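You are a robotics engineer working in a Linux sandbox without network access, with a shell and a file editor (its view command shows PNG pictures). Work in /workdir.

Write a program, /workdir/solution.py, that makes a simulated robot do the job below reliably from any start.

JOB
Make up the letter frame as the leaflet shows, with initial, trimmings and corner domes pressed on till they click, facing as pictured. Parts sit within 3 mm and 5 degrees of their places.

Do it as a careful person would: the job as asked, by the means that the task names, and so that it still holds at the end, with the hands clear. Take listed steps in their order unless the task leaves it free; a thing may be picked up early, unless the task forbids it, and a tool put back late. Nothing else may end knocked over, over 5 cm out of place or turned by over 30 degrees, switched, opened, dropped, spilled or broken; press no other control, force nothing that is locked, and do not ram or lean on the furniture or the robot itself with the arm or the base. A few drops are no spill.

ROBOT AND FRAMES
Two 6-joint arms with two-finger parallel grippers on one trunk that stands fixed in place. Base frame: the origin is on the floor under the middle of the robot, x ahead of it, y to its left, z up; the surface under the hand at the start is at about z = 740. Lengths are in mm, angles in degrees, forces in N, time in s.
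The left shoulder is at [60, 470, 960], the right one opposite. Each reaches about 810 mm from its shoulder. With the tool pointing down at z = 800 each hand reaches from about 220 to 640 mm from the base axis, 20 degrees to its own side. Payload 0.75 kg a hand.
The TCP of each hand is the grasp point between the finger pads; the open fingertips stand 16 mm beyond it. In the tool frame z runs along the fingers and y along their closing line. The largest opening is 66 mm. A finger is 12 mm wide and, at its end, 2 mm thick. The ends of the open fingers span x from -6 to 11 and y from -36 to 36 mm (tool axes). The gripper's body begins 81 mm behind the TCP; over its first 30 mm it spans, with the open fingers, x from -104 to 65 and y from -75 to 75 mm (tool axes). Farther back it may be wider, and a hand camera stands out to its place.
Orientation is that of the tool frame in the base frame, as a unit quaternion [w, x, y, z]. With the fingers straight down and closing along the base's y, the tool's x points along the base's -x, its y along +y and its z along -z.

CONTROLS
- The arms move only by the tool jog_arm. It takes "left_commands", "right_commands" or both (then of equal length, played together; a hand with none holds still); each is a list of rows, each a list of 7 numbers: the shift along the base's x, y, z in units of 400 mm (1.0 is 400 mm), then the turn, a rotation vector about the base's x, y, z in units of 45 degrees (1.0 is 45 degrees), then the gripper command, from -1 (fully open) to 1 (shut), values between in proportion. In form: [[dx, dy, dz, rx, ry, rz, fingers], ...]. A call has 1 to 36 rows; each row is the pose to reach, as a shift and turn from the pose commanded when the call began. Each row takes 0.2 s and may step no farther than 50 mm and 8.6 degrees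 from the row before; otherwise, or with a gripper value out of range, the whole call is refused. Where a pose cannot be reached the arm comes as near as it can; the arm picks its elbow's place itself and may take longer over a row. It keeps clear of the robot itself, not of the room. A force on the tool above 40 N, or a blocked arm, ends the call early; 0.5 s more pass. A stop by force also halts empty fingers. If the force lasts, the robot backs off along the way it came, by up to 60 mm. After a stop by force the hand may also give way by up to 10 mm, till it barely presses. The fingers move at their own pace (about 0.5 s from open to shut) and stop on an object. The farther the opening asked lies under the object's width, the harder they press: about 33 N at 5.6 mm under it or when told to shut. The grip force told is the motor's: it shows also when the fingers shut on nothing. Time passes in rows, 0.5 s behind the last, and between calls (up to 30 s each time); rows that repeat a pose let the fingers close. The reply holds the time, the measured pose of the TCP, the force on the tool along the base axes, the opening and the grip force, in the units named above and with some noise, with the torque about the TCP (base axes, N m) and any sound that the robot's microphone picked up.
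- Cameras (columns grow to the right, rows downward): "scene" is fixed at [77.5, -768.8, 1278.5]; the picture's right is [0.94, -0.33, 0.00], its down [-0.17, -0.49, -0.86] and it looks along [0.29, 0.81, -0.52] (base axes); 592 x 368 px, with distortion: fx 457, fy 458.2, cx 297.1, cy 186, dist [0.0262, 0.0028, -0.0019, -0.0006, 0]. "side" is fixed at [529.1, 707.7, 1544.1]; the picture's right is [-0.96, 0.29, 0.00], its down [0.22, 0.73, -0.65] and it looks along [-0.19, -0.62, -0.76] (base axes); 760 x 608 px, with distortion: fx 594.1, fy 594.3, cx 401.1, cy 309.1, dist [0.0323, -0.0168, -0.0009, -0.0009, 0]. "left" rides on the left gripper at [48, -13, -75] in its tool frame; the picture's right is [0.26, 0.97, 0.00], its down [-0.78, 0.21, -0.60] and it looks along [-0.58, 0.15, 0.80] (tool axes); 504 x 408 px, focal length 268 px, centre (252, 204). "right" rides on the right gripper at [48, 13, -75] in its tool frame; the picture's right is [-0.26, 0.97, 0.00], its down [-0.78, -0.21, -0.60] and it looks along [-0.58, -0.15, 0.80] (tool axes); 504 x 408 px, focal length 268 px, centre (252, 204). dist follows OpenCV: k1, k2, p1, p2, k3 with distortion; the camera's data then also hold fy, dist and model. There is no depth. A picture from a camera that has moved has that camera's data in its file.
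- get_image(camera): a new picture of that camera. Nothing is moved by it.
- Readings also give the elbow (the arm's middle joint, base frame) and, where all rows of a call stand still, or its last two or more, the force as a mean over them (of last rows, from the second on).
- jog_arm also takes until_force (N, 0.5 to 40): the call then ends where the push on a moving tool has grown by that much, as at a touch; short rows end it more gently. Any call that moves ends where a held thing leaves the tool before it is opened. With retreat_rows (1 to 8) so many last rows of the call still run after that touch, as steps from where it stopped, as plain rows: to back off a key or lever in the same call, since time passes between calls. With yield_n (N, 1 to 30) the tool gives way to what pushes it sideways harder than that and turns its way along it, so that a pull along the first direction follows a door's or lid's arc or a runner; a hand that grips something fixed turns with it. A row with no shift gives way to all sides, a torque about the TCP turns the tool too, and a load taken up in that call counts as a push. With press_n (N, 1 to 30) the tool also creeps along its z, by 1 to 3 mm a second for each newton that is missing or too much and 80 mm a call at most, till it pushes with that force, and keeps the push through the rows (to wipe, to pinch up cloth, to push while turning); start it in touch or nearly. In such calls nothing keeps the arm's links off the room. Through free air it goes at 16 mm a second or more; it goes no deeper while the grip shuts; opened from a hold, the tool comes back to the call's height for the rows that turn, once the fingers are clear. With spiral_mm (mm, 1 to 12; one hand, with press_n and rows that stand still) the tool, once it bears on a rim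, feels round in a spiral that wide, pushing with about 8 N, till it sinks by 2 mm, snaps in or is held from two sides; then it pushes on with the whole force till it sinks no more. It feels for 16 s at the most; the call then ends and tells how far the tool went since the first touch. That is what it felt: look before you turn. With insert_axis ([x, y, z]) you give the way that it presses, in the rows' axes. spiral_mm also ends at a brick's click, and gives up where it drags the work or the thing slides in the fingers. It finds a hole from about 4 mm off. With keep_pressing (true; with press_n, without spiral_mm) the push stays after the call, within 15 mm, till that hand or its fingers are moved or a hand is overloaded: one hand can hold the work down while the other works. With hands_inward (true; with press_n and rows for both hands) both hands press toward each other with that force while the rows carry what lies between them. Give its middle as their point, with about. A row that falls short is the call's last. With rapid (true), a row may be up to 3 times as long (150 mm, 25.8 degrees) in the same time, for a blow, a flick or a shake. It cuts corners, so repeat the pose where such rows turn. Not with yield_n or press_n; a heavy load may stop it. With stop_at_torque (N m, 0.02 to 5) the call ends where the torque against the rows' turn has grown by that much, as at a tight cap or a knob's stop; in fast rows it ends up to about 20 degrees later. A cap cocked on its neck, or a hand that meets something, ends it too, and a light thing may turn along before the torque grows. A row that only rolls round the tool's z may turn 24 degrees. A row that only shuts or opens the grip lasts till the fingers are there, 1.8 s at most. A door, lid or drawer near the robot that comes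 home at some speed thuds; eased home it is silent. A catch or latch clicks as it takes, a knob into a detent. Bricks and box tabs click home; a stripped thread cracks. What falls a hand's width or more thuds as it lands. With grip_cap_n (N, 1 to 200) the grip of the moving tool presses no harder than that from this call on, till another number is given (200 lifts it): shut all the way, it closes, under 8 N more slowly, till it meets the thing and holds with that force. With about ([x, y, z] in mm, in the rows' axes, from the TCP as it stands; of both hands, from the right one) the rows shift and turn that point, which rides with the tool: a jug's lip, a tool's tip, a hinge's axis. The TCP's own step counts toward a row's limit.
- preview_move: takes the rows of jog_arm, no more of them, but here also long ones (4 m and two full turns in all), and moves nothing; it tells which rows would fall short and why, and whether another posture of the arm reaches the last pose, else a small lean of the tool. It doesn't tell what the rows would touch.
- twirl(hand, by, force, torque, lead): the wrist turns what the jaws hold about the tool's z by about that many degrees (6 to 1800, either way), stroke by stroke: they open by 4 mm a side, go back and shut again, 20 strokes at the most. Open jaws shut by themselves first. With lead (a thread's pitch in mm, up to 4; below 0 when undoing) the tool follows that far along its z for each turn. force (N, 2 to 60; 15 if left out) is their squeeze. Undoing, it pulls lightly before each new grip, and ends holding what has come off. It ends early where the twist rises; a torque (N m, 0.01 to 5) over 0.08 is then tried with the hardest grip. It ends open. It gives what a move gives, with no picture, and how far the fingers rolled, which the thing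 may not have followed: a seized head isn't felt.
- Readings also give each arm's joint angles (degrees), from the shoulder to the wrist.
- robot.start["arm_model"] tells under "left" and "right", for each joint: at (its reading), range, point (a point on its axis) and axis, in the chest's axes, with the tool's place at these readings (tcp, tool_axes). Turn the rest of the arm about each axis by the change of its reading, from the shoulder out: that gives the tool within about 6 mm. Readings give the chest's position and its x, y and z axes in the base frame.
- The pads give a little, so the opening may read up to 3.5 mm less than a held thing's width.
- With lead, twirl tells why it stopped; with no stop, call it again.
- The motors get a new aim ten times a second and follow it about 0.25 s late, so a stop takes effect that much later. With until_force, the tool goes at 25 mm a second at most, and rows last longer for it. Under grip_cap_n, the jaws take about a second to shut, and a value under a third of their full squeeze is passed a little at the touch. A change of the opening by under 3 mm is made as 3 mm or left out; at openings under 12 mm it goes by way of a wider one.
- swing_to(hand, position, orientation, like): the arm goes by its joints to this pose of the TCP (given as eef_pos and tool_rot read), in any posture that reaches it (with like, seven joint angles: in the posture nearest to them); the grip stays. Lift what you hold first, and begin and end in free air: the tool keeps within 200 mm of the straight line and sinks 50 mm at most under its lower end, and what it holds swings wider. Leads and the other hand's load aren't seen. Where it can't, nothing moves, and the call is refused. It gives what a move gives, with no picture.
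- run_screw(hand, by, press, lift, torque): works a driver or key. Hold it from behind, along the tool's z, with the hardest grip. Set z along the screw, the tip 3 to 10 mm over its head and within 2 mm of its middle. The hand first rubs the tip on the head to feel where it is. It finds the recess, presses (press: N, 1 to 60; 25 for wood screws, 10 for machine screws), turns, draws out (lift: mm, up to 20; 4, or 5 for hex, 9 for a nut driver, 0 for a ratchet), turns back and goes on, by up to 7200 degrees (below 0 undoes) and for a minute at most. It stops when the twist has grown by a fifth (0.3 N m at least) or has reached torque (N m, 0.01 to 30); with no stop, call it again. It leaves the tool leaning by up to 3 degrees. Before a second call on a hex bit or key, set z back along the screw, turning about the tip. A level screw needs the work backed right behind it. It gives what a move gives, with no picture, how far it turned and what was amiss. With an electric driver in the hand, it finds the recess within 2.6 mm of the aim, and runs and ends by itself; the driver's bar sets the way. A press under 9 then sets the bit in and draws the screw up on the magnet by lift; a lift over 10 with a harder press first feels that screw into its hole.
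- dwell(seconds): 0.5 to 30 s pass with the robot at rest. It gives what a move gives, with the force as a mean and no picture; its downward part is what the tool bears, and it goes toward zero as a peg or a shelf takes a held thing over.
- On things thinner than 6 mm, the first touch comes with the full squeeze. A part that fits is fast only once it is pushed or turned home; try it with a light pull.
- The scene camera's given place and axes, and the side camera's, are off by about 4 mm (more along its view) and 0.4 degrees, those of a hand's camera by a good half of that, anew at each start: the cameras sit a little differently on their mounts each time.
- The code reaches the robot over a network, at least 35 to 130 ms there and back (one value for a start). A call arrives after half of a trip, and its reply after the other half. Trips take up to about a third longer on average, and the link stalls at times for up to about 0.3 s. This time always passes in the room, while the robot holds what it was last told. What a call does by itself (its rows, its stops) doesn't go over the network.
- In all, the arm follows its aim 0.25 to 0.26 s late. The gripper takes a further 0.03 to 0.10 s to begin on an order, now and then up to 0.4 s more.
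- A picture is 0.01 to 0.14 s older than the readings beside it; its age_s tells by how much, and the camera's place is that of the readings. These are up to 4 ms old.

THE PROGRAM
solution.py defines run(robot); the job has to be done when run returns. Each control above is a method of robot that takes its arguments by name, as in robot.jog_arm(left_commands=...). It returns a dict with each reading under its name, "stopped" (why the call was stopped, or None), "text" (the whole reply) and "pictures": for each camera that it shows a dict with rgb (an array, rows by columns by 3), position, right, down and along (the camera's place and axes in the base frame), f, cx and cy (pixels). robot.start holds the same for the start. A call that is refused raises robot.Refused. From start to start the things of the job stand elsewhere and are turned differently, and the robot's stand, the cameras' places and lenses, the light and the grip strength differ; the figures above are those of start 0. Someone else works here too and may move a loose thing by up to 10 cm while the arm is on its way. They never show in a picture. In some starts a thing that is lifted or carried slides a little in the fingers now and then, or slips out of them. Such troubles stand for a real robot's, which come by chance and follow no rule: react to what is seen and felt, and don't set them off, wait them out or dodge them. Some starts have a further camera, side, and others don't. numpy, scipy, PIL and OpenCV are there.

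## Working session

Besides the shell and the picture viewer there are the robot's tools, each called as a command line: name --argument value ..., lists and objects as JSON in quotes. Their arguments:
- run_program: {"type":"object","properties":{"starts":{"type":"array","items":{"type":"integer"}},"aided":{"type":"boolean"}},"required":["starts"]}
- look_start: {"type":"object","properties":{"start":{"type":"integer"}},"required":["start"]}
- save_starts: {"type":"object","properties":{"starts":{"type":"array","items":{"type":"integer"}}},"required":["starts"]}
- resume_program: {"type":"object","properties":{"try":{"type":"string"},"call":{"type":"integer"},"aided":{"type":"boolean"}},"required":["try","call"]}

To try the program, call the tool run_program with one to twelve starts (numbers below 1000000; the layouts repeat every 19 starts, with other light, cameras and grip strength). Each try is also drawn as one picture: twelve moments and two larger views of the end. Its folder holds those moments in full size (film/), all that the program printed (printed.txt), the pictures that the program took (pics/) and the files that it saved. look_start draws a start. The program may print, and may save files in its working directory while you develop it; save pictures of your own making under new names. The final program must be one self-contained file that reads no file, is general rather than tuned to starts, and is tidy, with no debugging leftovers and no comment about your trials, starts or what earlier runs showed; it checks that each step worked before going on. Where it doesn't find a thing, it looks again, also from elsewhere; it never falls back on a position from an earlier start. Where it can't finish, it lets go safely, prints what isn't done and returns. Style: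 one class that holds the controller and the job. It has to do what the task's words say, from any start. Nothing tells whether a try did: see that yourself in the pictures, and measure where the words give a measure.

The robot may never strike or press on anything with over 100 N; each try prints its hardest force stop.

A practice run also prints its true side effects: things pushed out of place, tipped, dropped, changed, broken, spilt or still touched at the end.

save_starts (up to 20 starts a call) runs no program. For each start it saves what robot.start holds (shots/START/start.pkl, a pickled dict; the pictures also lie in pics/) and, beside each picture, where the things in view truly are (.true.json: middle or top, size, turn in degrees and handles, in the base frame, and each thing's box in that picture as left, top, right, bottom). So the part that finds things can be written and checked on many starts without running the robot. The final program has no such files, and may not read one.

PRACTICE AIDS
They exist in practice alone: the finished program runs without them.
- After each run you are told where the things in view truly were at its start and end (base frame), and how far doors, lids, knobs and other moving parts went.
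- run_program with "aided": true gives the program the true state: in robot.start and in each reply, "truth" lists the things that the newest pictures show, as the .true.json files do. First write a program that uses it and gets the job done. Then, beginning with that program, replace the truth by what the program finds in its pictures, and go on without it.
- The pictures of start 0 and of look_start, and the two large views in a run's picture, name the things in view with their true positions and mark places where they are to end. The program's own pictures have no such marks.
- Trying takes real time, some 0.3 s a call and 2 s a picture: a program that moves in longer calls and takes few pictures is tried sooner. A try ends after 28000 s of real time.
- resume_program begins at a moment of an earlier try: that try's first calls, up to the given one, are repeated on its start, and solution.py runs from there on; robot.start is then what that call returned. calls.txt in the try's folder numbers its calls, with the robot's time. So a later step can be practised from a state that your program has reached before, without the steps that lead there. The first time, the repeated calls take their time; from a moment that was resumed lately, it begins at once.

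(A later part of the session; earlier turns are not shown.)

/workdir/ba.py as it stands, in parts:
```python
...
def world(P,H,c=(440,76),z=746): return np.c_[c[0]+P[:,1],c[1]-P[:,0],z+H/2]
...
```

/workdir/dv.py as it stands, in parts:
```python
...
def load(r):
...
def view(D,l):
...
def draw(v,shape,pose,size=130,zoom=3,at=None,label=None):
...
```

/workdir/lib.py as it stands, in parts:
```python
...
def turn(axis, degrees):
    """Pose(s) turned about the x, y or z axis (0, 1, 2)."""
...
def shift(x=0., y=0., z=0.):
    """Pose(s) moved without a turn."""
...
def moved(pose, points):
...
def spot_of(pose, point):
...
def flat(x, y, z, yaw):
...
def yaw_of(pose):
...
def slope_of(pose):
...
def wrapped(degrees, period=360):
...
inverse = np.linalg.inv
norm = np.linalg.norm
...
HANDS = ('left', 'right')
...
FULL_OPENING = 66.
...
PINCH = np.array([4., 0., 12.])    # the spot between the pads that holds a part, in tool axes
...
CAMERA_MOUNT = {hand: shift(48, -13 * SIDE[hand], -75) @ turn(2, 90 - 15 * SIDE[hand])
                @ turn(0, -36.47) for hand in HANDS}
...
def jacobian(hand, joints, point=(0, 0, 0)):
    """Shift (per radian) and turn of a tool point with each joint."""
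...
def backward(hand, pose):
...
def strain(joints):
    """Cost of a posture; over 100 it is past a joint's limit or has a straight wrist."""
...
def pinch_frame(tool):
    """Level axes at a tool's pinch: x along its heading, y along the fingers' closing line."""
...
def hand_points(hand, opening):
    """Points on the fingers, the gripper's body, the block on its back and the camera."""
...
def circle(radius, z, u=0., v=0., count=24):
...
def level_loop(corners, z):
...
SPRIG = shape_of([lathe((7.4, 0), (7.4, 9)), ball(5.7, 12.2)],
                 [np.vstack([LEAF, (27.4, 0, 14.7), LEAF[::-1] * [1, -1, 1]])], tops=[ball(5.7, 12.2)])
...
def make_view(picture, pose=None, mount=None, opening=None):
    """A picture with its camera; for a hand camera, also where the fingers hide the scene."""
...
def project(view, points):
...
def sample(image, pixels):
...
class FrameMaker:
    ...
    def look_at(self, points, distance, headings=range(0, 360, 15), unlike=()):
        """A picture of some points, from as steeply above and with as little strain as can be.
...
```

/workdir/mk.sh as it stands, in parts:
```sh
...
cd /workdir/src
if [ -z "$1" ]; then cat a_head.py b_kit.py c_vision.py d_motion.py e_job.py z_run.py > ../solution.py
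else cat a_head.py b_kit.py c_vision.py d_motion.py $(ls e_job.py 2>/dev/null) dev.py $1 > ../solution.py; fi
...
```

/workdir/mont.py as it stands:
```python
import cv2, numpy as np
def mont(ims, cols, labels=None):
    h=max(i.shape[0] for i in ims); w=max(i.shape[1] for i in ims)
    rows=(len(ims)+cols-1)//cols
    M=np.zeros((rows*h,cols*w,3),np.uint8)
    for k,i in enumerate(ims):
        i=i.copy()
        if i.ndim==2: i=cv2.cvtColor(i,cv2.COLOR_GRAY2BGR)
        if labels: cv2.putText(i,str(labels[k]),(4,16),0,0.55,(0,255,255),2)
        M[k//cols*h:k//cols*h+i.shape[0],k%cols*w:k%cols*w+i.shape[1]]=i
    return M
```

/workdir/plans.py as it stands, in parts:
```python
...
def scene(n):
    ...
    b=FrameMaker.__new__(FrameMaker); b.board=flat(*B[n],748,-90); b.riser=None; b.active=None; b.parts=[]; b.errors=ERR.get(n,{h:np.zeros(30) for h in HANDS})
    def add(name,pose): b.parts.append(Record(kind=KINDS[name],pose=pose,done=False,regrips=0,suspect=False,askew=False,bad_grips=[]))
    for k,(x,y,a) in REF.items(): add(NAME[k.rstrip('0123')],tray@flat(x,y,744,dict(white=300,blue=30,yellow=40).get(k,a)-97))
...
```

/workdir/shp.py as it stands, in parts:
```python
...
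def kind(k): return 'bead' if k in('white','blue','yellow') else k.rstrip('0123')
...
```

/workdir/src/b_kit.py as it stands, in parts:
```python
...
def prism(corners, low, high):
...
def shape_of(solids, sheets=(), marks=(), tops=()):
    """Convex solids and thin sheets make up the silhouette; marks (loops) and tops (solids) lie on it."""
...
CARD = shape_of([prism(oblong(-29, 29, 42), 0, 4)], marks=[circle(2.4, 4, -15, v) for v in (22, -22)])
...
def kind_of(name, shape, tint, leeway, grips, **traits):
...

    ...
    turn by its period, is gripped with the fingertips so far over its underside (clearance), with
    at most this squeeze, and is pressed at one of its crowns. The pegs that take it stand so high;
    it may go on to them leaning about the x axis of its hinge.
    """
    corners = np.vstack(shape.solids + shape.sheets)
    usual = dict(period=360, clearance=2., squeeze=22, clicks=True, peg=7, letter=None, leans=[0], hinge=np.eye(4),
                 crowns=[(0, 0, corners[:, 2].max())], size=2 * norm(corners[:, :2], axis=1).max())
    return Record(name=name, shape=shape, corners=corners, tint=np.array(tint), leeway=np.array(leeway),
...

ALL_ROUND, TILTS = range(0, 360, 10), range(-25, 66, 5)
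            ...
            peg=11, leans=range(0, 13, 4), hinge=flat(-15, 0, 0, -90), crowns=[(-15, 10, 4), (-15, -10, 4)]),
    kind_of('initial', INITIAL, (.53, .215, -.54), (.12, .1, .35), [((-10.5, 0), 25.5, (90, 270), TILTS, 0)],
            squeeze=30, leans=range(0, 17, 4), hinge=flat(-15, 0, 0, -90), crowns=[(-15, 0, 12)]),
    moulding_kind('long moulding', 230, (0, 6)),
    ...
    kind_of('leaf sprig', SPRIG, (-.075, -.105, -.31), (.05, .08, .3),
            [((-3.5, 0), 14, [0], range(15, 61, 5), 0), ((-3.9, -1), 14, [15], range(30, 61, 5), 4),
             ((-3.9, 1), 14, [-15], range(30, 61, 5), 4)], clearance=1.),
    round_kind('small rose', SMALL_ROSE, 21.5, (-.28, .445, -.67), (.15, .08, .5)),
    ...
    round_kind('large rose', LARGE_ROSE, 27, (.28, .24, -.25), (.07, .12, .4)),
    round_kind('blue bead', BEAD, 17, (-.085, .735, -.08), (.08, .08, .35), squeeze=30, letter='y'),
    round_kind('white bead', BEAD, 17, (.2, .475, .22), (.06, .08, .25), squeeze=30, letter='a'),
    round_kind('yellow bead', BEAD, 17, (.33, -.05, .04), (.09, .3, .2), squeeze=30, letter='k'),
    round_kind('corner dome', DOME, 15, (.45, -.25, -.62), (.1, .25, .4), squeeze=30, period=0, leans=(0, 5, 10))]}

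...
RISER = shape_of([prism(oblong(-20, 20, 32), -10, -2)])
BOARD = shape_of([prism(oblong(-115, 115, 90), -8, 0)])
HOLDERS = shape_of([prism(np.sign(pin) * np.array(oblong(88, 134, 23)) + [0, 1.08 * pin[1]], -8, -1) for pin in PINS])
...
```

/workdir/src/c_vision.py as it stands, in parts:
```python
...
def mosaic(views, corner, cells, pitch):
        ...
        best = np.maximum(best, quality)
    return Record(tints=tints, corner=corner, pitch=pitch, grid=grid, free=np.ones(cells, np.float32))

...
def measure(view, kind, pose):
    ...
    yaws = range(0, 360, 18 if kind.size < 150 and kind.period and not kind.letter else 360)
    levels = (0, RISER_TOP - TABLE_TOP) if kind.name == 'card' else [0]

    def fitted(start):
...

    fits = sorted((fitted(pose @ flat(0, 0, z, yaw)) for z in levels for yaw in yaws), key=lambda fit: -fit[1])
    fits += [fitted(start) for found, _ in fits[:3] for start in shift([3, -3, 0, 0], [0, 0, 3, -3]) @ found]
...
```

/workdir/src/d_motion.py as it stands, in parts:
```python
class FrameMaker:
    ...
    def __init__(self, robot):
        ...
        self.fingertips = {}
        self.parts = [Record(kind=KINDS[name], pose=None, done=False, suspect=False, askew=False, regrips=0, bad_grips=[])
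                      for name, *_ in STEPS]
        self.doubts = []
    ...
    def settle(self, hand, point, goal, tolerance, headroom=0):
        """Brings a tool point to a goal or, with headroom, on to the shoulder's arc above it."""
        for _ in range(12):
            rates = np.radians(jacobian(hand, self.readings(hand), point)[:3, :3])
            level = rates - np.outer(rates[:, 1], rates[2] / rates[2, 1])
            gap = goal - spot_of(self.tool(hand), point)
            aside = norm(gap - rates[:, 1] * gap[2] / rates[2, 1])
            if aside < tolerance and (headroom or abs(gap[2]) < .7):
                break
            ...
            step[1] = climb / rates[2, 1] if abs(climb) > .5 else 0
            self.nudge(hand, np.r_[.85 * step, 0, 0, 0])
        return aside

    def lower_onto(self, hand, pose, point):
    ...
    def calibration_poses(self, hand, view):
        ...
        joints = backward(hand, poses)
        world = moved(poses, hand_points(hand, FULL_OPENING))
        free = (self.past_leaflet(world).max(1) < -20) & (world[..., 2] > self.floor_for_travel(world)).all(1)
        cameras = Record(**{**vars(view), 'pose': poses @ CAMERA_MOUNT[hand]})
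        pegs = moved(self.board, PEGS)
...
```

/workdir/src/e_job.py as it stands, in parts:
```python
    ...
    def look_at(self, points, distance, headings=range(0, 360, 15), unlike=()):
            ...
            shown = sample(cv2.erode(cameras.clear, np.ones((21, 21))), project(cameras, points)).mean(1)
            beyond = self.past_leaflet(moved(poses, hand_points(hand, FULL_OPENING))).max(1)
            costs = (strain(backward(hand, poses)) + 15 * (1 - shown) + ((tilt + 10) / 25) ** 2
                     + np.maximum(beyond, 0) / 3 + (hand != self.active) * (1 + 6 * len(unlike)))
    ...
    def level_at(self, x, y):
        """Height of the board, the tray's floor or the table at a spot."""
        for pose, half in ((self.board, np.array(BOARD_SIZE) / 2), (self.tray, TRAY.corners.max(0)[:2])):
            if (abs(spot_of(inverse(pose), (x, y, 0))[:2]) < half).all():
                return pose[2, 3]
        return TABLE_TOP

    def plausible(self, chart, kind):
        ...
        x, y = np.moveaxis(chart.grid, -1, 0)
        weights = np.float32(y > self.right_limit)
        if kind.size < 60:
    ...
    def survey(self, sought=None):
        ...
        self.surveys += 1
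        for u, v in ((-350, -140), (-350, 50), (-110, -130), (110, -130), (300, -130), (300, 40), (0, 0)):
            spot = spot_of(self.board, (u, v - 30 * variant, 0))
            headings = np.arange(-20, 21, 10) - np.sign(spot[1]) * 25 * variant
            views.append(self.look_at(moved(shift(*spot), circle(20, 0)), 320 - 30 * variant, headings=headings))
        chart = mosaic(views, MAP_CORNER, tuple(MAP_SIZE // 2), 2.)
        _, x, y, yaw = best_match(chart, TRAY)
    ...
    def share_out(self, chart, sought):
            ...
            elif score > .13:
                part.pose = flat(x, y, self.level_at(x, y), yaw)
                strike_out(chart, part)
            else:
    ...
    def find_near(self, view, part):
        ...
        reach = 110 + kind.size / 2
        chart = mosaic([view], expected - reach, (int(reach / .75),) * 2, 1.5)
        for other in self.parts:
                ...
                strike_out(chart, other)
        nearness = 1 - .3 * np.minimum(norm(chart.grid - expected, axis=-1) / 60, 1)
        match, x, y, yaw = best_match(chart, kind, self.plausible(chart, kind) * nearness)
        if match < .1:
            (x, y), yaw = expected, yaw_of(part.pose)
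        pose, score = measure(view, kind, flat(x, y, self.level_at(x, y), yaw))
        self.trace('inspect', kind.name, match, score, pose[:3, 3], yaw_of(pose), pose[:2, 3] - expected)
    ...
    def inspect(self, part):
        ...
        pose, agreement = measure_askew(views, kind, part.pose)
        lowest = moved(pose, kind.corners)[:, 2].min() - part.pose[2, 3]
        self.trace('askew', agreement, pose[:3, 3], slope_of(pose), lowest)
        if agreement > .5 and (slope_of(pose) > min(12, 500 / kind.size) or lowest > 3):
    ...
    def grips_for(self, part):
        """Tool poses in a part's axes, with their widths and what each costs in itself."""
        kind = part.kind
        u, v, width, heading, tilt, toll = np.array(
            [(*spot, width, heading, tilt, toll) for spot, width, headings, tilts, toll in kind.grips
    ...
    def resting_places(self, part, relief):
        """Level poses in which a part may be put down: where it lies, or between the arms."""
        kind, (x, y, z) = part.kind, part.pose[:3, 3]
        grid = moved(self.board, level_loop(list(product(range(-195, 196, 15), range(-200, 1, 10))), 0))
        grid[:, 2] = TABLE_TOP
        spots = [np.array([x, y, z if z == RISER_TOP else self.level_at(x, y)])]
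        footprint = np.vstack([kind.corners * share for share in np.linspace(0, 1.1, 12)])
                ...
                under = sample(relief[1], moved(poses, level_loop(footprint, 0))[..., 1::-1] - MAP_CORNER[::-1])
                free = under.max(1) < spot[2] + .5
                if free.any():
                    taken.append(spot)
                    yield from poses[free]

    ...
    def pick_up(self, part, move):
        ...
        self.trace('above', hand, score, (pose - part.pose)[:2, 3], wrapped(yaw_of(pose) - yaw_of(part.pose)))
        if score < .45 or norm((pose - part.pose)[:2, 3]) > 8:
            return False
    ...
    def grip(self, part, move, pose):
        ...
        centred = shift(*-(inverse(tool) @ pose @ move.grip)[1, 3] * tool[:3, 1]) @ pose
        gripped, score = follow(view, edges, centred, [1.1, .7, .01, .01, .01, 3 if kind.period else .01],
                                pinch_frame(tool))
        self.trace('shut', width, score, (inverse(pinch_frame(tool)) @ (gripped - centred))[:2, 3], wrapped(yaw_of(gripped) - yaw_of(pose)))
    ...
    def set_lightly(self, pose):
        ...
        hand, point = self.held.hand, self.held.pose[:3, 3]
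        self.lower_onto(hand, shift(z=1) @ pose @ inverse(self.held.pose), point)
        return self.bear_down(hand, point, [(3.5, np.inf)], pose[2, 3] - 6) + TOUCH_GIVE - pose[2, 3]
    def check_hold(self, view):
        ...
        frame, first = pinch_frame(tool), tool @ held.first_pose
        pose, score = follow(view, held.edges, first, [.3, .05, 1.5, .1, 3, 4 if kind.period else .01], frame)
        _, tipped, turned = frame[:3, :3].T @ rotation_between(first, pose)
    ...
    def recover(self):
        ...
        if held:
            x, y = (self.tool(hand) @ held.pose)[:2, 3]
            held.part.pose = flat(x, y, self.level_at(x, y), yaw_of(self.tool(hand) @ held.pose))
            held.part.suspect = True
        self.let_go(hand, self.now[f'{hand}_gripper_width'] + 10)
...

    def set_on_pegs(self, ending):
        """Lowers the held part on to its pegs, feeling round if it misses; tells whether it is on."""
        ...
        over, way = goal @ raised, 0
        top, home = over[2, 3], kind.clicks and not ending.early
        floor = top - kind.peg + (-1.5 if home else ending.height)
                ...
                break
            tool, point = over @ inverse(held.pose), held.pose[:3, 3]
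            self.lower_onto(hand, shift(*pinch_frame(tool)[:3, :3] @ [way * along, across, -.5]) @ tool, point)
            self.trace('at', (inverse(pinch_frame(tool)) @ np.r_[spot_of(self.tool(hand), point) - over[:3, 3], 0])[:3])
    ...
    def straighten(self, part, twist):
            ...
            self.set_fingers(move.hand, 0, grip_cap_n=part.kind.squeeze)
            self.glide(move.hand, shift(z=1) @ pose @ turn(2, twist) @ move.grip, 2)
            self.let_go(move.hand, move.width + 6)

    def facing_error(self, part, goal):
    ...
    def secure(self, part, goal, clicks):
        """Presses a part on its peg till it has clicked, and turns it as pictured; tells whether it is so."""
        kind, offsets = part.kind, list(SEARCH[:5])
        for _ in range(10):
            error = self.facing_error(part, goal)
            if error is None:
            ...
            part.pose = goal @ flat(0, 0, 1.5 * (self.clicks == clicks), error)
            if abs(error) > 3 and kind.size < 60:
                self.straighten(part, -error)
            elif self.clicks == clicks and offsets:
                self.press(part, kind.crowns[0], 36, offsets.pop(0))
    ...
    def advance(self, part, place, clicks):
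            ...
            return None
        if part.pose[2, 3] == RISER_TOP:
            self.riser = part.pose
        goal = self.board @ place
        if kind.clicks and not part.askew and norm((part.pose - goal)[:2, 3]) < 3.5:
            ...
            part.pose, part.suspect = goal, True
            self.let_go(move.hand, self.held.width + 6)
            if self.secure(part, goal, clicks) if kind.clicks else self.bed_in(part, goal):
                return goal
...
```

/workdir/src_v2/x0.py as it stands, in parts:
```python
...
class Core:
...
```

View /workdir/v/a.png

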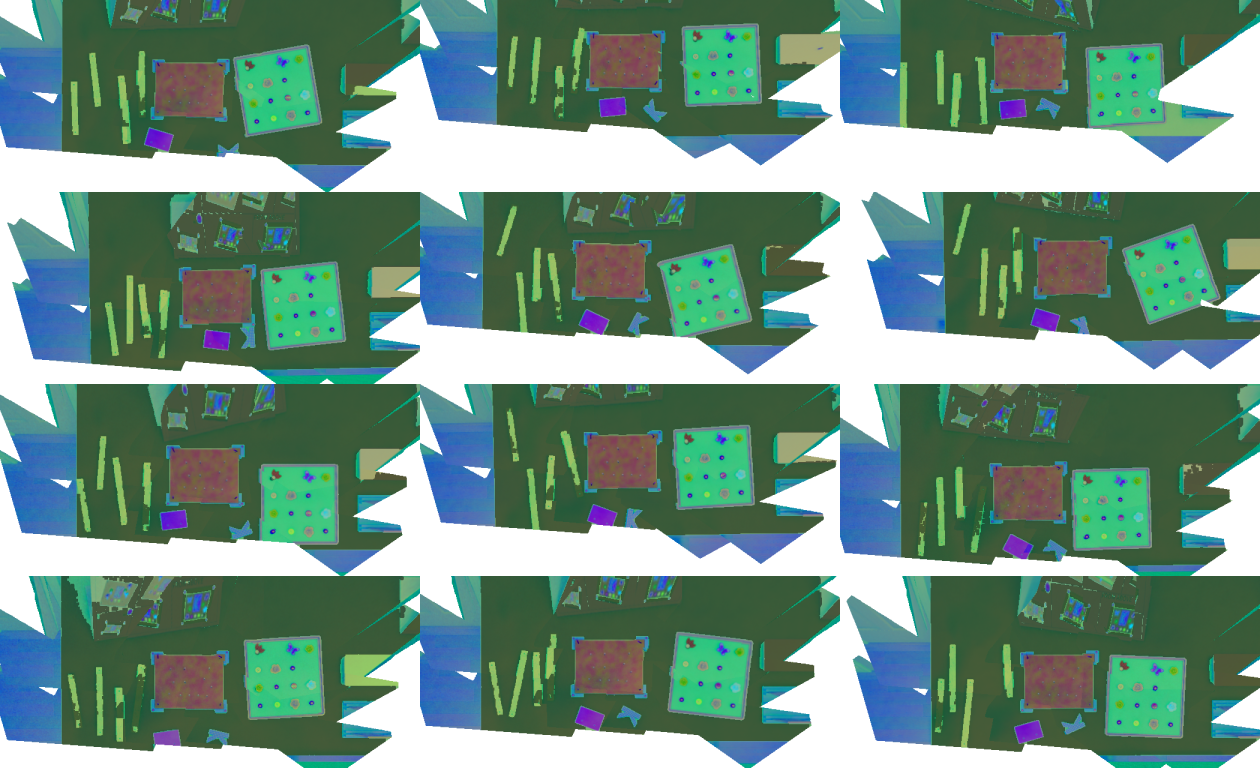

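```bash
cd /workdir && cp -r src src_v3 && cat > t53.py <<'E'
from dv import *
import plans
S=pickle.load(open('shots/0/start.pkl','rb'))
class M(FrameMaker):
    def travel(s,h,pose,o=None): s.active=h; s.p=pose
    def look(s,h):
        v=Record(**vars(s.open_view[h])); v.pose=s.p@CAMERA_MOUNT[h]; v.q=backward(h,s.p); v.h=h; v.xmin=moved(s.p,hand_points(h,66))[:,0].min(); return v
ims=[]
for n in (3,12,5,18,17,11):
    b=plans.scene(n); b.__class__=M; b.open_view={h:make_view(S['pictures'][h],np.eye(4),CAMERA_MOUNT[h],66) for h in HANDS}; row=[]
    for variant in range(3):
        V=[]
        for u,v in ((-340, -165), (-340, 30), (-115, -165), (115, -165), (320, -165), (320, 30), (0, 0)):
            spot = spot_of(b.board, (u, v - 15 * variant, 0))
            headings = np.arange(-20, 21, 10) - np.sign(spot[1]) * 25 * variant
            V.append(b.look_at(moved(shift(*spot), circle(20, 0)), 320 - 30 * variant, headings=headings))
        g=moved(b.board,level_loop(list(product(range(-430,480,4),range(-250,200,4))),0))
        q=np.max([(sample(v.clear,project(v,g))>0)*(v.pose[2,3]-748)/((v.pose[2,3]-748)**2+norm(g-v.pose[:3,3],axis=1)**2-(v.pose[2,3]-748)**2) for v in V],0).reshape(228,-1)
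        row.append(np.uint8(np.clip(q*300*250,0,255)).T[::-1]); print(n,variant,[(v.h[0],round(float(strain(v.q)),1),int(v.xmin)) for v in V])
    ims.append(np.hstack([np.pad(r,3,constant_values=255) for r in row]))
cv2.imwrite('v/a.png',cv2.resize(np.vstack(ims),None,fx=1.3,fy=1.3))
E
python3 t53.py
```

```text
3 0 [('l', 0.0, 242), ('l', 0.0, 437), ('l', 0.0, 242), ('l', 0.0, 137), ('r', 0.0, 255), ('r', 0.0, 450), ('r', 0.0, 253)]
3 1 [('l', 0.0, 204), ('l', 0.0, 399), ('l', 0.0, 204), ('l', 0.0, 234), ('r', 0.0, 235), ('r', 0.0, 430), ('l', 0.0, 333)]
3 2 [('l', 0.0, 166), ('l', 0.0, 361), ('l', 0.0, 166), ('l', 0.0, 213), ('r', 0.0, 209), ('r', 0.0, 404), ('l', 0.0, 315)]
12 0 [('l', 0.0, 253), ('l', 0.0, 394), ('l', 0.0, 253), ('r', 0.0, 266), ('r', 0.0, 266), ('r', 0.0, 461), ('r', 0.0, 312)]
12 1 [('l', 0.0, 215), ('l', 0.0, 410), ('l', 0.0, 215), ('r', 0.0, 245), ('r', 0.0, 245), ('r', 0.0, 440), ('r', 0.0, 308)]
12 2 [('l', 0.0, 176), ('l', 0.0, 371), ('l', 0.0, 176), ('r', 0.0, 219), ('r', 0.0, 219), ('r', 0.0, 414), ('r', 0.0, 304)]
5 0 [('l', 0.0, 354), ('l', 0.0, 443), ('l', 0.0, 300), ('r', 0.0, 367), ('r', 0.0, 367), ('r', 0.0, 509), ('r', 0.0, 369)]
5 1 [('l', 0.0, 315), ('l', 0.0, 475), ('l', 0.0, 280), ('r', 0.0, 346), ('r', 0.0, 346), ('r', 0.0, 489), ('r', 0.0, 409)]
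5 2 [('l', 0.0, 277), ('l', 0.0, 456), ('l', 0.0, 261), ('r', 0.0, 320), ('r', 0.0, 320), ('r', 0.0, 515), ('r', 0.0, 405)]
18 0 [('l', 0.0, 399), ('l', 0.0, 488), ('l', 0.0, 345), ('l', 0.0, 245), ('r', 0.0, 412), ('r', 0.0, 492), ('l', 0.0, 410)]
18 1 [('l', 0.0, 361), ('l', 0.0, 520), ('l', 0.0, 361), ('r', 0.1, 325), ('r', 0.0, 391), ('r', 0.0, 484), ('l', 0.0, 415)]
18 2 [('l', 0.0, 322), ('l', 0.0, 501), ('l', 0.0, 322), ('l', 0.0, 330), ('r', 0.0, 365), ('r', 0.0, 480), ('l', 0.0, 439)]
17 0 [('l', 0.0, 308), ('l', 0.0, 449), ('l', 0.0, 308), ('l', 0.0, 268), ('r', 0.0, 320), ('r', 0.0, 449), ('l', 0.0, 367)]
17 1 [('l', 0.0, 269), ('l', 0.0, 464), ('l', 0.0, 269), ('l', 0.0, 233), ('r', 0.0, 300), ('r', 0.0, 443), ('l', 0.0, 398)]
17 2 [('l', 0.0, 231), ('l', 0.0, 426), ('l', 0.0, 231), ('l', 0.0, 215), ('r', 0.0, 274), ('r', 0.0, 429), ('l', 0.0, 380)]
11 0 [('l', 0.0, 403), ('l', 0.0, 492), ('l', 0.0, 349), ('r', 0.0, 363), ('r', 0.0, 415), ('r', 0.0, 506), ('r', 0.0, 365)]
11 1 [('l', 0.0, 364), ('l', 0.2, 523), ('l', 0.0, 328), ('r', 0.0, 343), ('r', 0.0, 395), ('r', 0.0, 488), ('l', 0.0, 419)]
11 2 [('l', 0.0, 326), ('l', 0.0, 505), ('l', 0.0, 326), ('r', 0.0, 329), ('r', 0.0, 369), ('r', 0.0, 505), ('l', 0.0, 429)]
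```

View /workdir/v/a.png

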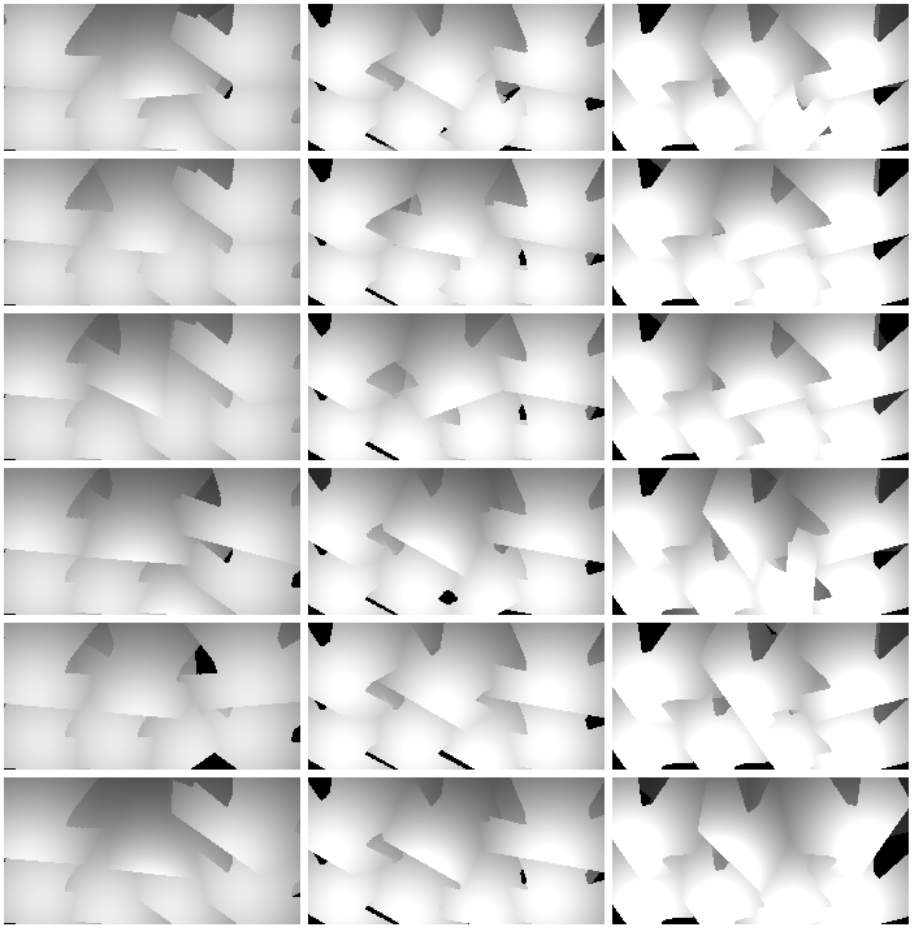

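```bash
cd /workdir && cat > t54.py <<'E'
from dv import *
ims=[]
for r,lo,hi in (('023_start49',1357,1388),('023_start51',357,378),('023_start51',399,418),('023_start56',1631,1653)):
    D=load(r); row=[]
    for l in D['log']:
        if lo<l['n']<hi:
            v=view(D,l); P=[p for n,p,d in l['parts'] if n=='leaf sprig'][0]
            row.append(draw(v,SPRIG,P,size=160,zoom=2.5,label=f"{r[-2:]} {l['n']} {l['tag']}"))
            T=[t for t in l['truth'] if 'sprig' in t['name']]; print(r,l['n'],(inverse(P)@np.r_[spot_of(v.tool,PINCH),1])[:3],180-slope_of(v.tool),wrapped(yaw_of(pinch_frame(v.tool))-yaw_of(P)),[(t['centre'],t['yaw']) for t in T])
    ims.append(np.hstack(row[:3]))
cv2.imwrite('v/a.png',np.vstack(ims))
E
python3 t54.py
```

```text
023_start49 1359 [-2.58 -0.71 45.  ] 35.11305660395729 14.83373374219488 [([668.0, -218.0, 753.0], -37.0)]
023_start49 1381 [-5.21 -0.72  7.89] 34.777232858251864 15.393845480093859 [([669.0, -217.0, 753.0], -30.0)]
023_start49 1384 [-5.49 -1.68  9.13] 34.573346808214325 15.056312372892648 [([676.0, -226.0, 753.0], -65.0)]
023_start51 359 [-3.04  3.18 46.34] 40.16314129429466 -0.23061925198766176 [([500.0, -226.0, 753.0], -32.0)]
023_start51 373 [-4.7  -1.15  8.22] 39.68584774085528 0.1732721359224172 [([500.0, -226.0, 753.0], -32.0)]
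023_start51 376 [-5.29 -0.89  9.21] 39.704373846145074 0.235796047555624 [([500.0, -226.0, 754.0], -31.0)]
023_start51 401 [-3.58  5.04 51.16] 54.560923810170564 -0.08249430317022188 [([500.0, -226.0, 753.0], -39.0)]
023_start51 414 [-5.21  0.2   9.26] 54.463768008651215 0.1804590219221609 [([500.0, -226.0, 753.0], -39.0)]
023_start51 417 [-5.34  1.67 10.52] 54.71584146851217 0.3790431458035357 [([517.0, -228.0, 753.0], 5.0)]
023_start56 1634 [-3.62 -1.33 50.5 ] 39.78929122316012 0.09881387383197193 [([396.0, -5.0, 749.0], 5.0)]
023_start56 1646 [-3.7   0.42  8.72] 39.96628643856829 0.4305720447083843 [([396.0, -5.0, 749.0], 5.0)]
023_start56 1649 [-3.73  1.23  8.31] 39.62006158962177 0.26789041367499067 [([397.0, -4.0, 749.0], 6.0)]
```

View /workdir/v/a.png

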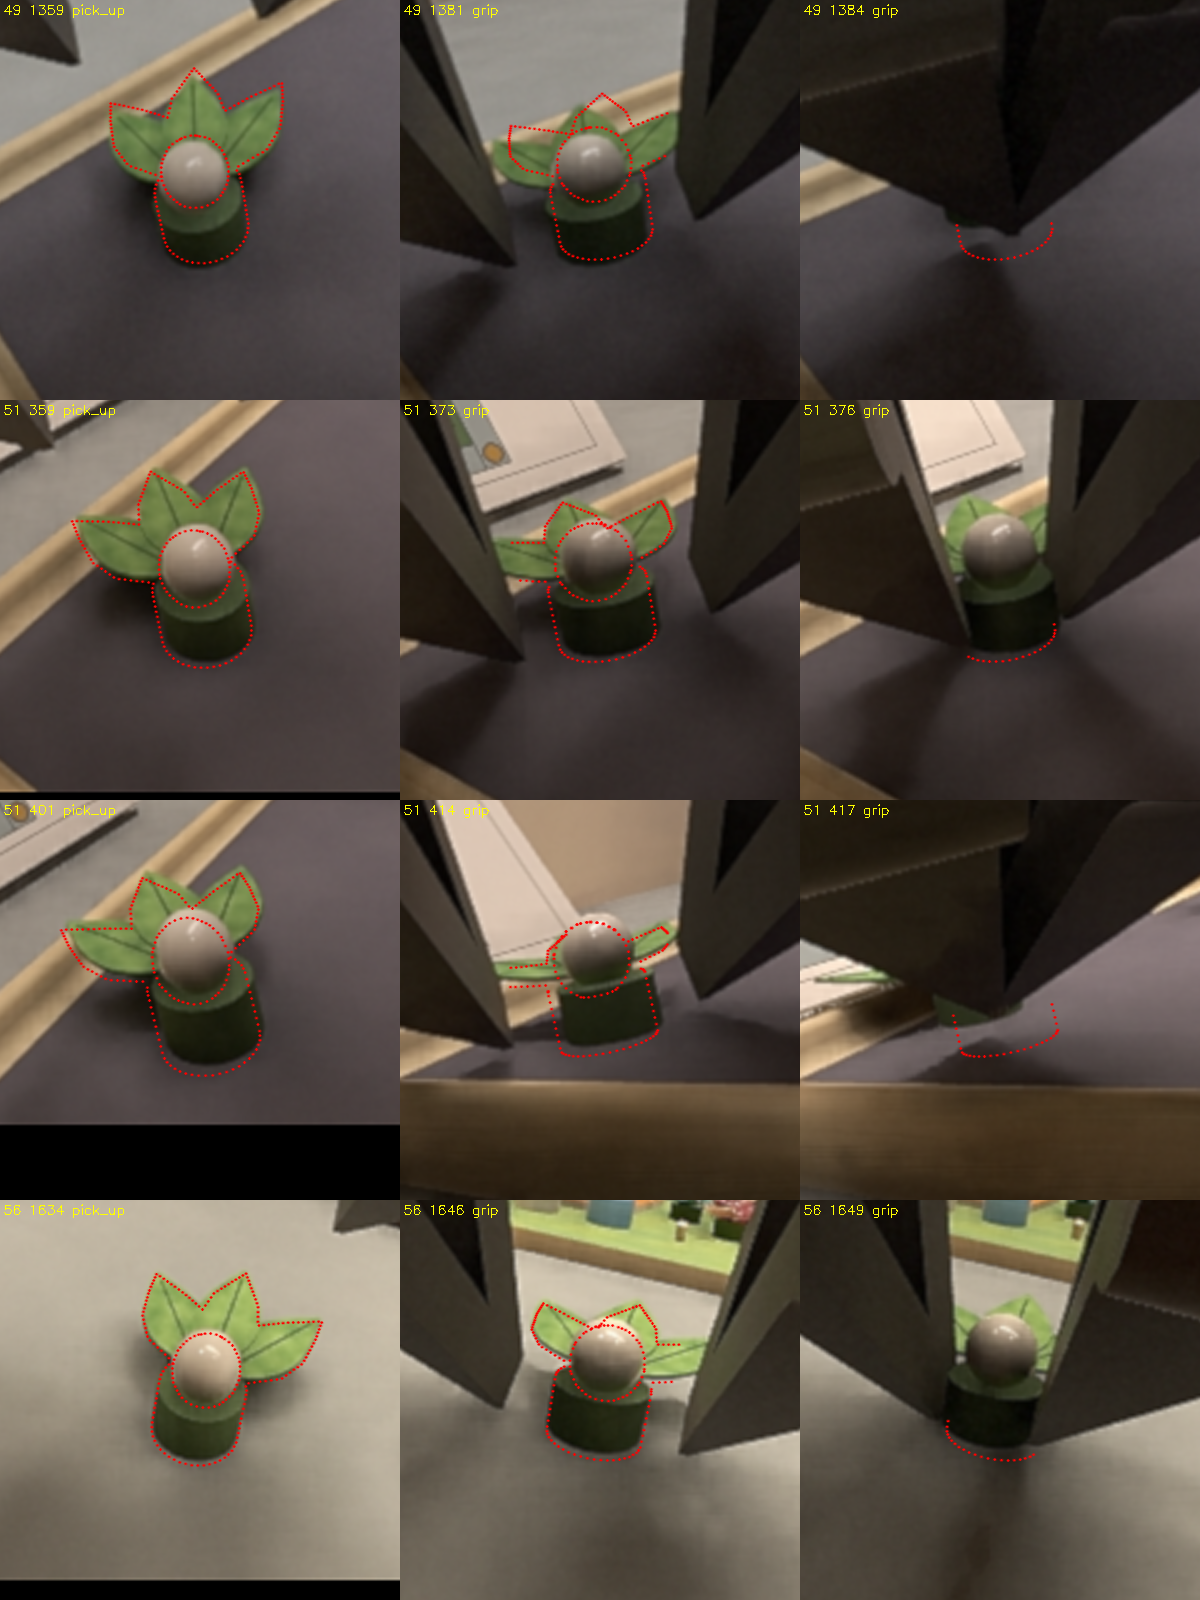

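```bash
cd /workdir && cat > ed.py <<'E'
import sys
def ed(f,*pairs):
    s=open('/workdir/src/'+f).read()
    for a,b in zip(pairs[::2],pairs[1::2]):
        assert s.count(a)==1,(f,s.count(a),a)
        s=s.replace(a,b)
    open('/workdir/src/'+f,'w').write(s)
E
python3 - <<'E'
from ed import ed
ed('b_kit.py',
"""    at most this squeeze, and is pressed at one of its crowns. The pegs that take it stand so high;
    it may go on to them leaning about the x axis of its hinge.
""","""    at most this squeeze, may swivel so far in that grip, and is pressed at one of its crowns. The pegs
    that take it stand so high; it may go on to them leaning about the x axis of its hinge.
""",
"usual = dict(period=360, clearance=2., squeeze=22, clicks=True, peg=7, letter=None, leans=[0], hinge=np.eye(4),\n                 crowns=",
"usual = dict(period=360, clearance=2., squeeze=22, swivel=3, clicks=True, peg=7, letter=None, leans=[0],\n                 hinge=np.eye(4), crowns=",
"""[((-10.5, 0), 25.5, (90, 270), TILTS, 0)],
            squeeze=30, leans=range(0, 17, 4), hinge=flat(-15, 0, 0, -90), crowns=[(-15, 0, 12)]),""",
"""
            [((-10.5, 0), 25.5, (90, 270), TILTS, 0), ((-8.5, 22.6), 38, (53, 233), TILTS, 3),
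             ((-8.5, -22.6), 38, (127, 307), TILTS, 3)], squeeze=30, crowns=[(-15, 0, 12)]),""",
"""            [((-3.5, 0), 14, [0], range(15, 61, 5), 0), ((-3.9, -1), 14, [15], range(30, 61, 5), 4),
             ((-3.9, 1), 14, [-15], range(30, 61, 5), 4)], clearance=1.),""",
"""            [((-4, 0), 14, [0], range(10, 41, 5), 0), ((-4, 0), 14, [0], (0, 45), 6),
             ((10, 0), 35, (90, 270), TILTS, 15)], clearance=1., swivel=.01),""",
"squeeze=30, letter='y'","squeeze=30, swivel=.01, letter='y'",
"squeeze=30, letter='a'","squeeze=30, swivel=.01, letter='a'",
"squeeze=30, letter='k'","squeeze=30, swivel=.01, letter='k'",
"squeeze=30, period=0, leans","squeeze=30, swivel=.01, period=0,\n               leans",
"BOARD = shape_of(","TABLE = shape_of([prism([(-425, -245), (600, -245), (600, 240), (-425, 240)], -48, -8)])\nBOARD = shape_of(")
ed('c_vision.py',
"""    levels = (0, RISER_TOP - TABLE_TOP) if kind.name == 'card' else [0]
""","",
"(fitted(pose @ flat(0, 0, z, yaw)) for z in levels for yaw in yaws)","(fitted(pose @ turn(2, yaw)) for yaw in yaws)",
"free=np.ones(cells, np.float32))","free=np.zeros(cells, np.float32))")
ed('d_motion.py',
"""pose=None, done=False, suspect=False, askew=False, regrips=0, bad_grips=[])
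                      for name, *_ in STEPS]""","""pose=None, done=False, suspect=name == 'card', askew=False,
                             regrips=0, bad_grips=[]) for name, *_ in STEPS]""",
"""        for _ in range(12):
            rates = np.radians(jacobian(hand, self.readings(hand), point)[:3, :3])
""","""        start = self.aim[hand]
        for _ in range(12):
            rates = np.radians(jacobian(hand, self.readings(hand), point)[:3, :3])
""",
"if aside < tolerance and (headroom or abs(gap[2]) < .7):","if aside < tolerance and (headroom or abs(gap[2]) < .7) or abs(self.aim[hand] - start).max() > 4:",
"            self.nudge(hand, np.r_[.85 * step, 0, 0, 0])\n        return aside\n","            self.nudge(hand, np.r_[.85 * step, 0, 0, 0])\n")
ed('e_job.py',
"""            beyond = self.past_leaflet(moved(poses, hand_points(hand, FULL_OPENING))).max(1)
""","""            world = moved(poses, hand_points(hand, FULL_OPENING))
            beyond = np.maximum(self.past_leaflet(world), 170 - world[..., 0]).max(1)
""",
'''        """Height of the board, the tray's floor or the table at a spot."""
        for pose, half in ((self.board, np.array(BOARD_SIZE) / 2), (self.tray, TRAY.corners.max(0)[:2])):
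            if (abs(spot_of(inverse(pose), (x, y, 0))[:2]) < half).all():
                return pose[2, 3]
        return TABLE_TOP
''','''        """Height of the fitted card, the board, the tray's floor or the table at a spot."""
        card = [(CARD, self.parts[0].pose)] if self.parts[0].done else []
        for shape, pose in card + [(BOARD, self.board), (TRAY.shape, self.tray)]:
            *half, top = shape.solids[0].max(0)
            if (abs(spot_of(inverse(pose), (x, y, 0))[:2]) < half).all():
                return pose[2, 3] + top
        return TABLE_TOP

    def lying(self, kind, x, y, yaw):
        """The pose of a part that lies level at a spot; the card may lie on its riser."""
        raised = kind.shape is CARD and self.riser is not None and norm(self.riser[:2, 3] - [x, y]) < 20
        return flat(x, y, RISER_TOP if raised else self.level_at(x, y), yaw)

    def table_chart(self, views, corner, cells, pitch):
        chart = mosaic(views, corner, cells, pitch)
        paint(chart.free, corner, pitch, TABLE, self.board, 1)
        return chart
''',
"weights = np.float32(y > self.right_limit)","weights = np.float32(y > self.right_limit) * chart.free",
"""        for u, v in ((-350, -140), (-350, 50), (-110, -130), (110, -130), (300, -130), (300, 40), (0, 0)):
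            spot = spot_of(self.board, (u, v - 30 * variant, 0))""",
"""        for u, v in ((-340, -165), (-340, 20), (-115, -165), (-115, 0), (115, 0), (115, -165), (330, -165), (330, 20)):
            spot = spot_of(self.board, (u, v - 15 * variant, 0))""",
"chart = mosaic(views, MAP_CORNER","chart = self.table_chart(views, MAP_CORNER",
"part.pose = flat(x, y, self.level_at(x, y), yaw)\n                strike_out","part.pose = self.lying(part.kind, x, y, yaw)\n                strike_out",
"chart = mosaic([view], expected","chart = self.table_chart([view], expected",
"""        nearness = 1 - .3 * np.minimum(norm(chart.grid - expected, axis=-1) / 60, 1)
        match, x, y, yaw = best_match(chart, kind, self.plausible(chart, kind) * nearness)
""","""        near = norm(chart.grid - expected, axis=-1) < 20
        match, x, y, yaw = best_match(chart, kind, np.where(near, 1, .7 * self.plausible(chart, kind)))
""",
"measure(view, kind, flat(x, y, self.level_at(x, y), yaw))","measure(view, kind, self.lying(kind, x, y, yaw))",
"""        lowest = moved(pose, kind.corners)[:, 2].min() - part.pose[2, 3]
""","""        level = flat(*pose[:3, 3], yaw_of(pose))
        if kind.shape is CARD and self.riser is None and abs(pose[2, 3] - RISER_TOP) < 3:
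            self.riser = shift(z=RISER_TOP - pose[2, 3]) @ level
            part.pose, score = self.riser, 0
        lowest = moved(pose, kind.corners)[:, 2].min() - part.pose[2, 3]
""",
"""        kind, (x, y, z) = part.kind, part.pose[:3, 3]
""","""        kind = part.kind
""",
"spots = [np.array([x, y, z if z == RISER_TOP else self.level_at(x, y)])]","spots = [self.lying(kind, *part.pose[:2, 3], 0)[:3, 3]]",
"""                free = under.max(1) < spot[2] + .5
""","""                free = under.max(1) < spot[2] + .5
                if spot[2] == RISER_TOP:
                    free &= abs(wrapped(yaws - yaw_of(self.riser), 180)) < 25
""",
"if score < .45 or norm((pose - part.pose)[:2, 3]) > 8:","if score < .35 or norm((pose - part.pose)[:2, 3]) > 8:",
"""[1.1, .7, .01, .01, .01, 3 if kind.period else .01],
                                pinch_frame(tool))""","""[1.1, .7, .01, .01, .01, kind.swivel], pinch_frame(tool))""",
"[.3, .05, 1.5, .1, 3, 4 if kind.period else .01]","[.3, .05, 1.5, .1, 3, kind.swivel]",
"""            x, y = (self.tool(hand) @ held.pose)[:2, 3]
            held.part.pose = flat(x, y, self.level_at(x, y), yaw_of(self.tool(hand) @ held.pose))
""","""            pose = self.tool(hand) @ held.pose
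            held.part.pose = self.lying(held.part.kind, *pose[:2, 3], yaw_of(pose))
""",
"top, home = over[2, 3], kind.clicks and not ending.early","top, home = over[2, 3], kind.clicks and kind.size < 60 and not ending.early",
"""            tool, point = over @ inverse(held.pose), held.pose[:3, 3]
""","""            tool, point = self.tool_for(over), held.pose[:3, 3]
""",
'''    def set_on_pegs(self, ending):''','''    def tool_for(self, pose):
        """The tool pose that brings the held part to a pose; one that has tipped is levelled if the arm allows."""
        held = self.held
        levelled, as_gripped = pose @ inverse(held.pose), pose @ inverse(held.first_pose)
        as_gripped[:3, 3] += pose[:3, 3] - spot_of(as_gripped, held.pose[:3, 3])
        strains = strain(self.joints_for(held.hand, np.array([levelled, as_gripped])))
        return levelled if strains[0] < strains[1] + 4 else as_gripped

    def set_on_pegs(self, ending):''',
"self.lower_onto(hand, shift(z=1) @ pose @ inverse(self.held.pose), point)","self.lower_onto(hand, self.tool_for(shift(z=1) @ pose), point)",
"""        if part.pose[2, 3] == RISER_TOP:
            self.riser = part.pose
""","",
"""        kind, offsets = part.kind, list(SEARCH[:5])
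        for _ in range(10):
""","""        kind, offsets, twists = part.kind, list(SEARCH[:5]), 0
        while True:
""",
"""            if abs(error) > 3 and kind.size < 60:
                self.straighten(part, -error)
""","""            if kind.size < 60 and abs(error) > 3 + twists / 2 and twists < 4 + abs(error) // 45:
                self.straighten(part, -error)
                twists += 1
""",
"""            self.glide(move.hand, shift(z=1) @ pose @ turn(2, twist) @ move.grip, 2)
""","""            self.glide(move.hand, shift(z=1) @ pose @ turn(2, twist) @ move.grip, 2)
            self.trace('twisted', self.now[f'{move.hand}_gripper_width'])
""",
"            self.let_go(move.hand, self.held.width + 6)\n            if self.secure","            self.let_go(move.hand, self.held.width + 6)\n            if self.secure")
E
sed -i 's/bad_grips=\[\]))/bad_grips=[]))/' plans.py; ./mk.sh e15.py; sed -n '/def inspect/,/choosing grips/p' src/e_job.py; (python3 plans.py 18 11 5 1 3 0 2 6 9 10 & python3 plans.py 4 7 8 13 15 12 14 16 17; wait)
```

```text
    def inspect(self, part):
        """Looks closely at a loose part, from several sides if it may lie askew; tells whether it was measured."""
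        kind, part.askew = part.kind, False
        for _ in range(3):
            expected, views = part.pose, [self.close_view(kind, part.pose)]
            part.pose, score = self.find_near(views[0], part)
            if norm((part.pose - expected)[:2, 3]) < 20:
                break
        if score > .58 and not part.suspect:
            return True
        for _ in range(2):
            views.append(self.close_view(kind, part.pose, views))
        pose, agreement = measure_askew(views, kind, part.pose)
        level = flat(*pose[:3, 3], yaw_of(pose))
        if kind.shape is CARD and self.riser is None and abs(pose[2, 3] - RISER_TOP) < 3:
            self.riser = shift(z=RISER_TOP - pose[2, 3]) @ level
            part.pose, score = self.riser, 0
        lowest = moved(pose, kind.corners)[:, 2].min() - part.pose[2, 3]
        self.trace('askew', agreement, pose[:3, 3], slope_of(pose), lowest)
        if agreement > .5 and (slope_of(pose) > min(12, 500 / kind.size) or lowest > 3):
            part.pose, part.askew = pose, True
            return True
        part.pose, score = max([(part.pose, score)] + [self.find_near(view, part) for view in views[1:]],
                               key=lambda fit: fit[1])
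        if score < .5:
            self.doubts.append((kind, part.pose[:2, 3]))
        return score >= .5

    # ------------------------------------------------------------ choosing grips
 4  c:L25 i:L25 yb:R40 wb:R35 bb:R30 lr:R40 sr:R35 mr:R20 sr:R0>L10 lr:R0>L0 b:R0>L25 ls:R10>L25 lm:L40l4(10) lm:L-5 sm:L5 sm:L15>R35 cd:R0>L20 cd:R35 cd:R0>L0 cd:R-5 8s
 7  c:L10 i:L15 yb:R35 wb:R30 bb:R25 lr:R35 sr:R25 mr:R15 sr:R0>L0 lr:R45 b:R0>L10 ls:R10>L15 lm:L-15 lm:L0 sm:L0 sm:L0>R25 cd:L45 cd:R30 cd:R0>L0 cd:R5 6s
18  c:L0>L30 i:L35 yb:R0>L15 wb:R0>L20 bb:R40 lr:R0>L50(14) sr:R0>L35 mr:R0>R35 sr:R0>L20 lr:R5>L10 b:R-5>L30 ls:R25>L40 lm:L35l16e(30) lm:L-5 sm:L-10 sm:L0>R35 cd:R0>L30 cd:R55(27) cd:R5>L10 cd:R20 13s
 8  c:L-15 i:R25 yb:R25 wb:R20 bb:R15 lr:R25 sr:R20 mr:R-10 sr:R40 lr:R30 b:R0>L20 ls:R10>L25 lm:L30 lm:L5 sm:L0 sm:L-5>R10 cd:R0>L15 cd:R20 cd:R35 cd:R-5 5s
13  c:R10 i:R15 yb:R10 wb:R0 bb:R5 lr:R5 sr:R0 mr:R5 sr:R20 lr:R15 b:R35 ls:R10 lm:L30 lm:L5 sm:L0 sm:L-5>R5 cd:R45 cd:R5 cd:R20 cd:R-5 2s
11  c:L0>L45l4(9) i:R45(8) yb:R40 wb:R35 bb:R30 lr:R45 sr:R35 mr:R0>R25 sr:R15>L30 lr:R0>L20 b:R25>L45 ls:R40(17) lm:L35l24e(45) lm:L20 sm:L-15 sm:L5>R35 cd:R0>L40 cd:R45 cd:R10>L5 cd:R10 7s
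 5  c:R20 i:R-25 yb:R15 wb:R10 bb:R5 lr:R15 sr:R10 mr:R5 sr:R5>R25 lr:R25 b:R35(16) ls:R10 lm:L20>R30l4(10) lm:L40 sm:L25 sm:L20>R10 cd:R0>L40 cd:R20 cd:R20 cd:R0 4s
15  c:L30 i:L35 yb:R30 wb:R25 bb:R20 lr:R35 sr:R25 mr:R10 sr:R0>L15 lr:R0>L5 b:R5>L35 ls:R20>L35 lm:L0>L35l8(12) lm:L-10 sm:L10 sm:L10>R25 cd:R0>L25 cd:R30 cd:R45 cd:R0 7s
12  c:R10 i:R15 yb:R-5 wb:R0 bb:R5 lr:R5 sr:R0 mr:R5 sr:R-15 lr:R15 b:R35 ls:R10 lm:L-25 lm:L5 sm:L0 sm:L-5>R0 cd:R40 cd:R5 cd:R15 cd:R10 2s
 1  c:L15 i:L0 yb:R35 wb:R30 bb:R20 lr:R30 sr:R25 mr:R15 sr:R5>L0 lr:R0>L0 b:R-5>L10 ls:R20>L15 lm:L25 lm:L0 sm:L0 sm:L0>R25 cd:L40 cd:R30 cd:R0>L0 cd:R0 7s
 3  c:L0 i:L25 yb:R30 wb:R20 bb:R15 lr:R20 sr:R15 mr:R-5 sr:R0>L0 lr:R35 b:R0>L0 ls:R10>L10 lm:L-5 lm:L0 sm:L0 sm:L-25 cd:L20 cd:R20 cd:R40 cd:R-5 4s
14  c:L0>L35 i:R35 yb:R30 wb:R25 bb:R20 lr:R30 sr:R25 mr:R-10 sr:R0>L20 lr:R0>L10 b:R0>L30 ls:R20>L40 lm:L30l12(15) lm:L-10 sm:L10 sm:L0>R25 cd:R0>L30 cd:R30 cd:R40 cd:R0 7s
 0  c:L5 i:L5 yb:R30 wb:R20 bb:R20 lr:R25 sr:R20 mr:R-10 sr:R0>L0 lr:R35 b:R0>L0 ls:R10>L15 lm:L-10 lm:L-5 sm:L-5 sm:L-25 cd:L30 cd:R20 cd:R40 cd:R-5 4s
16  c:R30 i:R45 yb:R25 wb:R20 bb:R15 lr:R25 sr:R20 mr:R10 sr:R10>L25 lr:R30 b:R0>L40 ls:R0(8) lm:L10>R35l8(13) lm:L-15 sm:L-10 sm:L0>R15 cd:R0>L30 cd:R25 cd:R30 cd:R0 4s
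 2  c:L20 i:L25 yb:R40 wb:R35 bb:R30 lr:R40 sr:R35 mr:R20 sr:R0>L10 lr:R0>L0 b:R0>L25 ls:R10>L25 lm:L35l4(11) lm:L0 sm:L5 sm:R30 cd:R0>L20 cd:R35 cd:R0>L0 cd:R10 7s
17  c:L5 i:L5 yb:R0>L0 wb:L30 bb:L30 lr:R45 sr:L25 mr:R0>L10 sr:R0>L0 lr:R0>L0 b:R0>L0 ls:L40 lm:L-15 lm:L0 sm:L0 sm:L-25 cd:L15 cd:R40 cd:L35 cd:R15 6s
 6  c:L-5(102) i:L35 yb:R30 wb:R20 bb:R15 lr:R20 sr:R20 mr:R10 sr:R0>L0 lr:R35 b:R0>L0 ls:R10>L10 lm:L-10 lm:L-5 sm:L-5 sm:L-15 cd:L40 cd:R20 cd:R40 cd:R5 4s
 9  c:L-10 i:L-5 yb:R35 wb:R30 bb:R25 lr:R40 sr:R25 mr:R15 sr:R0>L0 lr:R45 b:R0>L10 ls:R10>L15 lm:L-20 lm:L0 sm:L0 sm:L-5>R25 cd:L30 cd:R30 cd:R0>L0 cd:R-5 5s
10  c:L10 i:L10 yb:R35 wb:R30 bb:R20 lr:R35 sr:R25 mr:R-10 sr:R0>L0 lr:R0>L0 b:R0>L-5 ls:R10>L15 lm:L-15 lm:L0 sm:L5 sm:L0>R20 cd:L40 cd:R30 cd:R0>L0 cd:R5 7s
```

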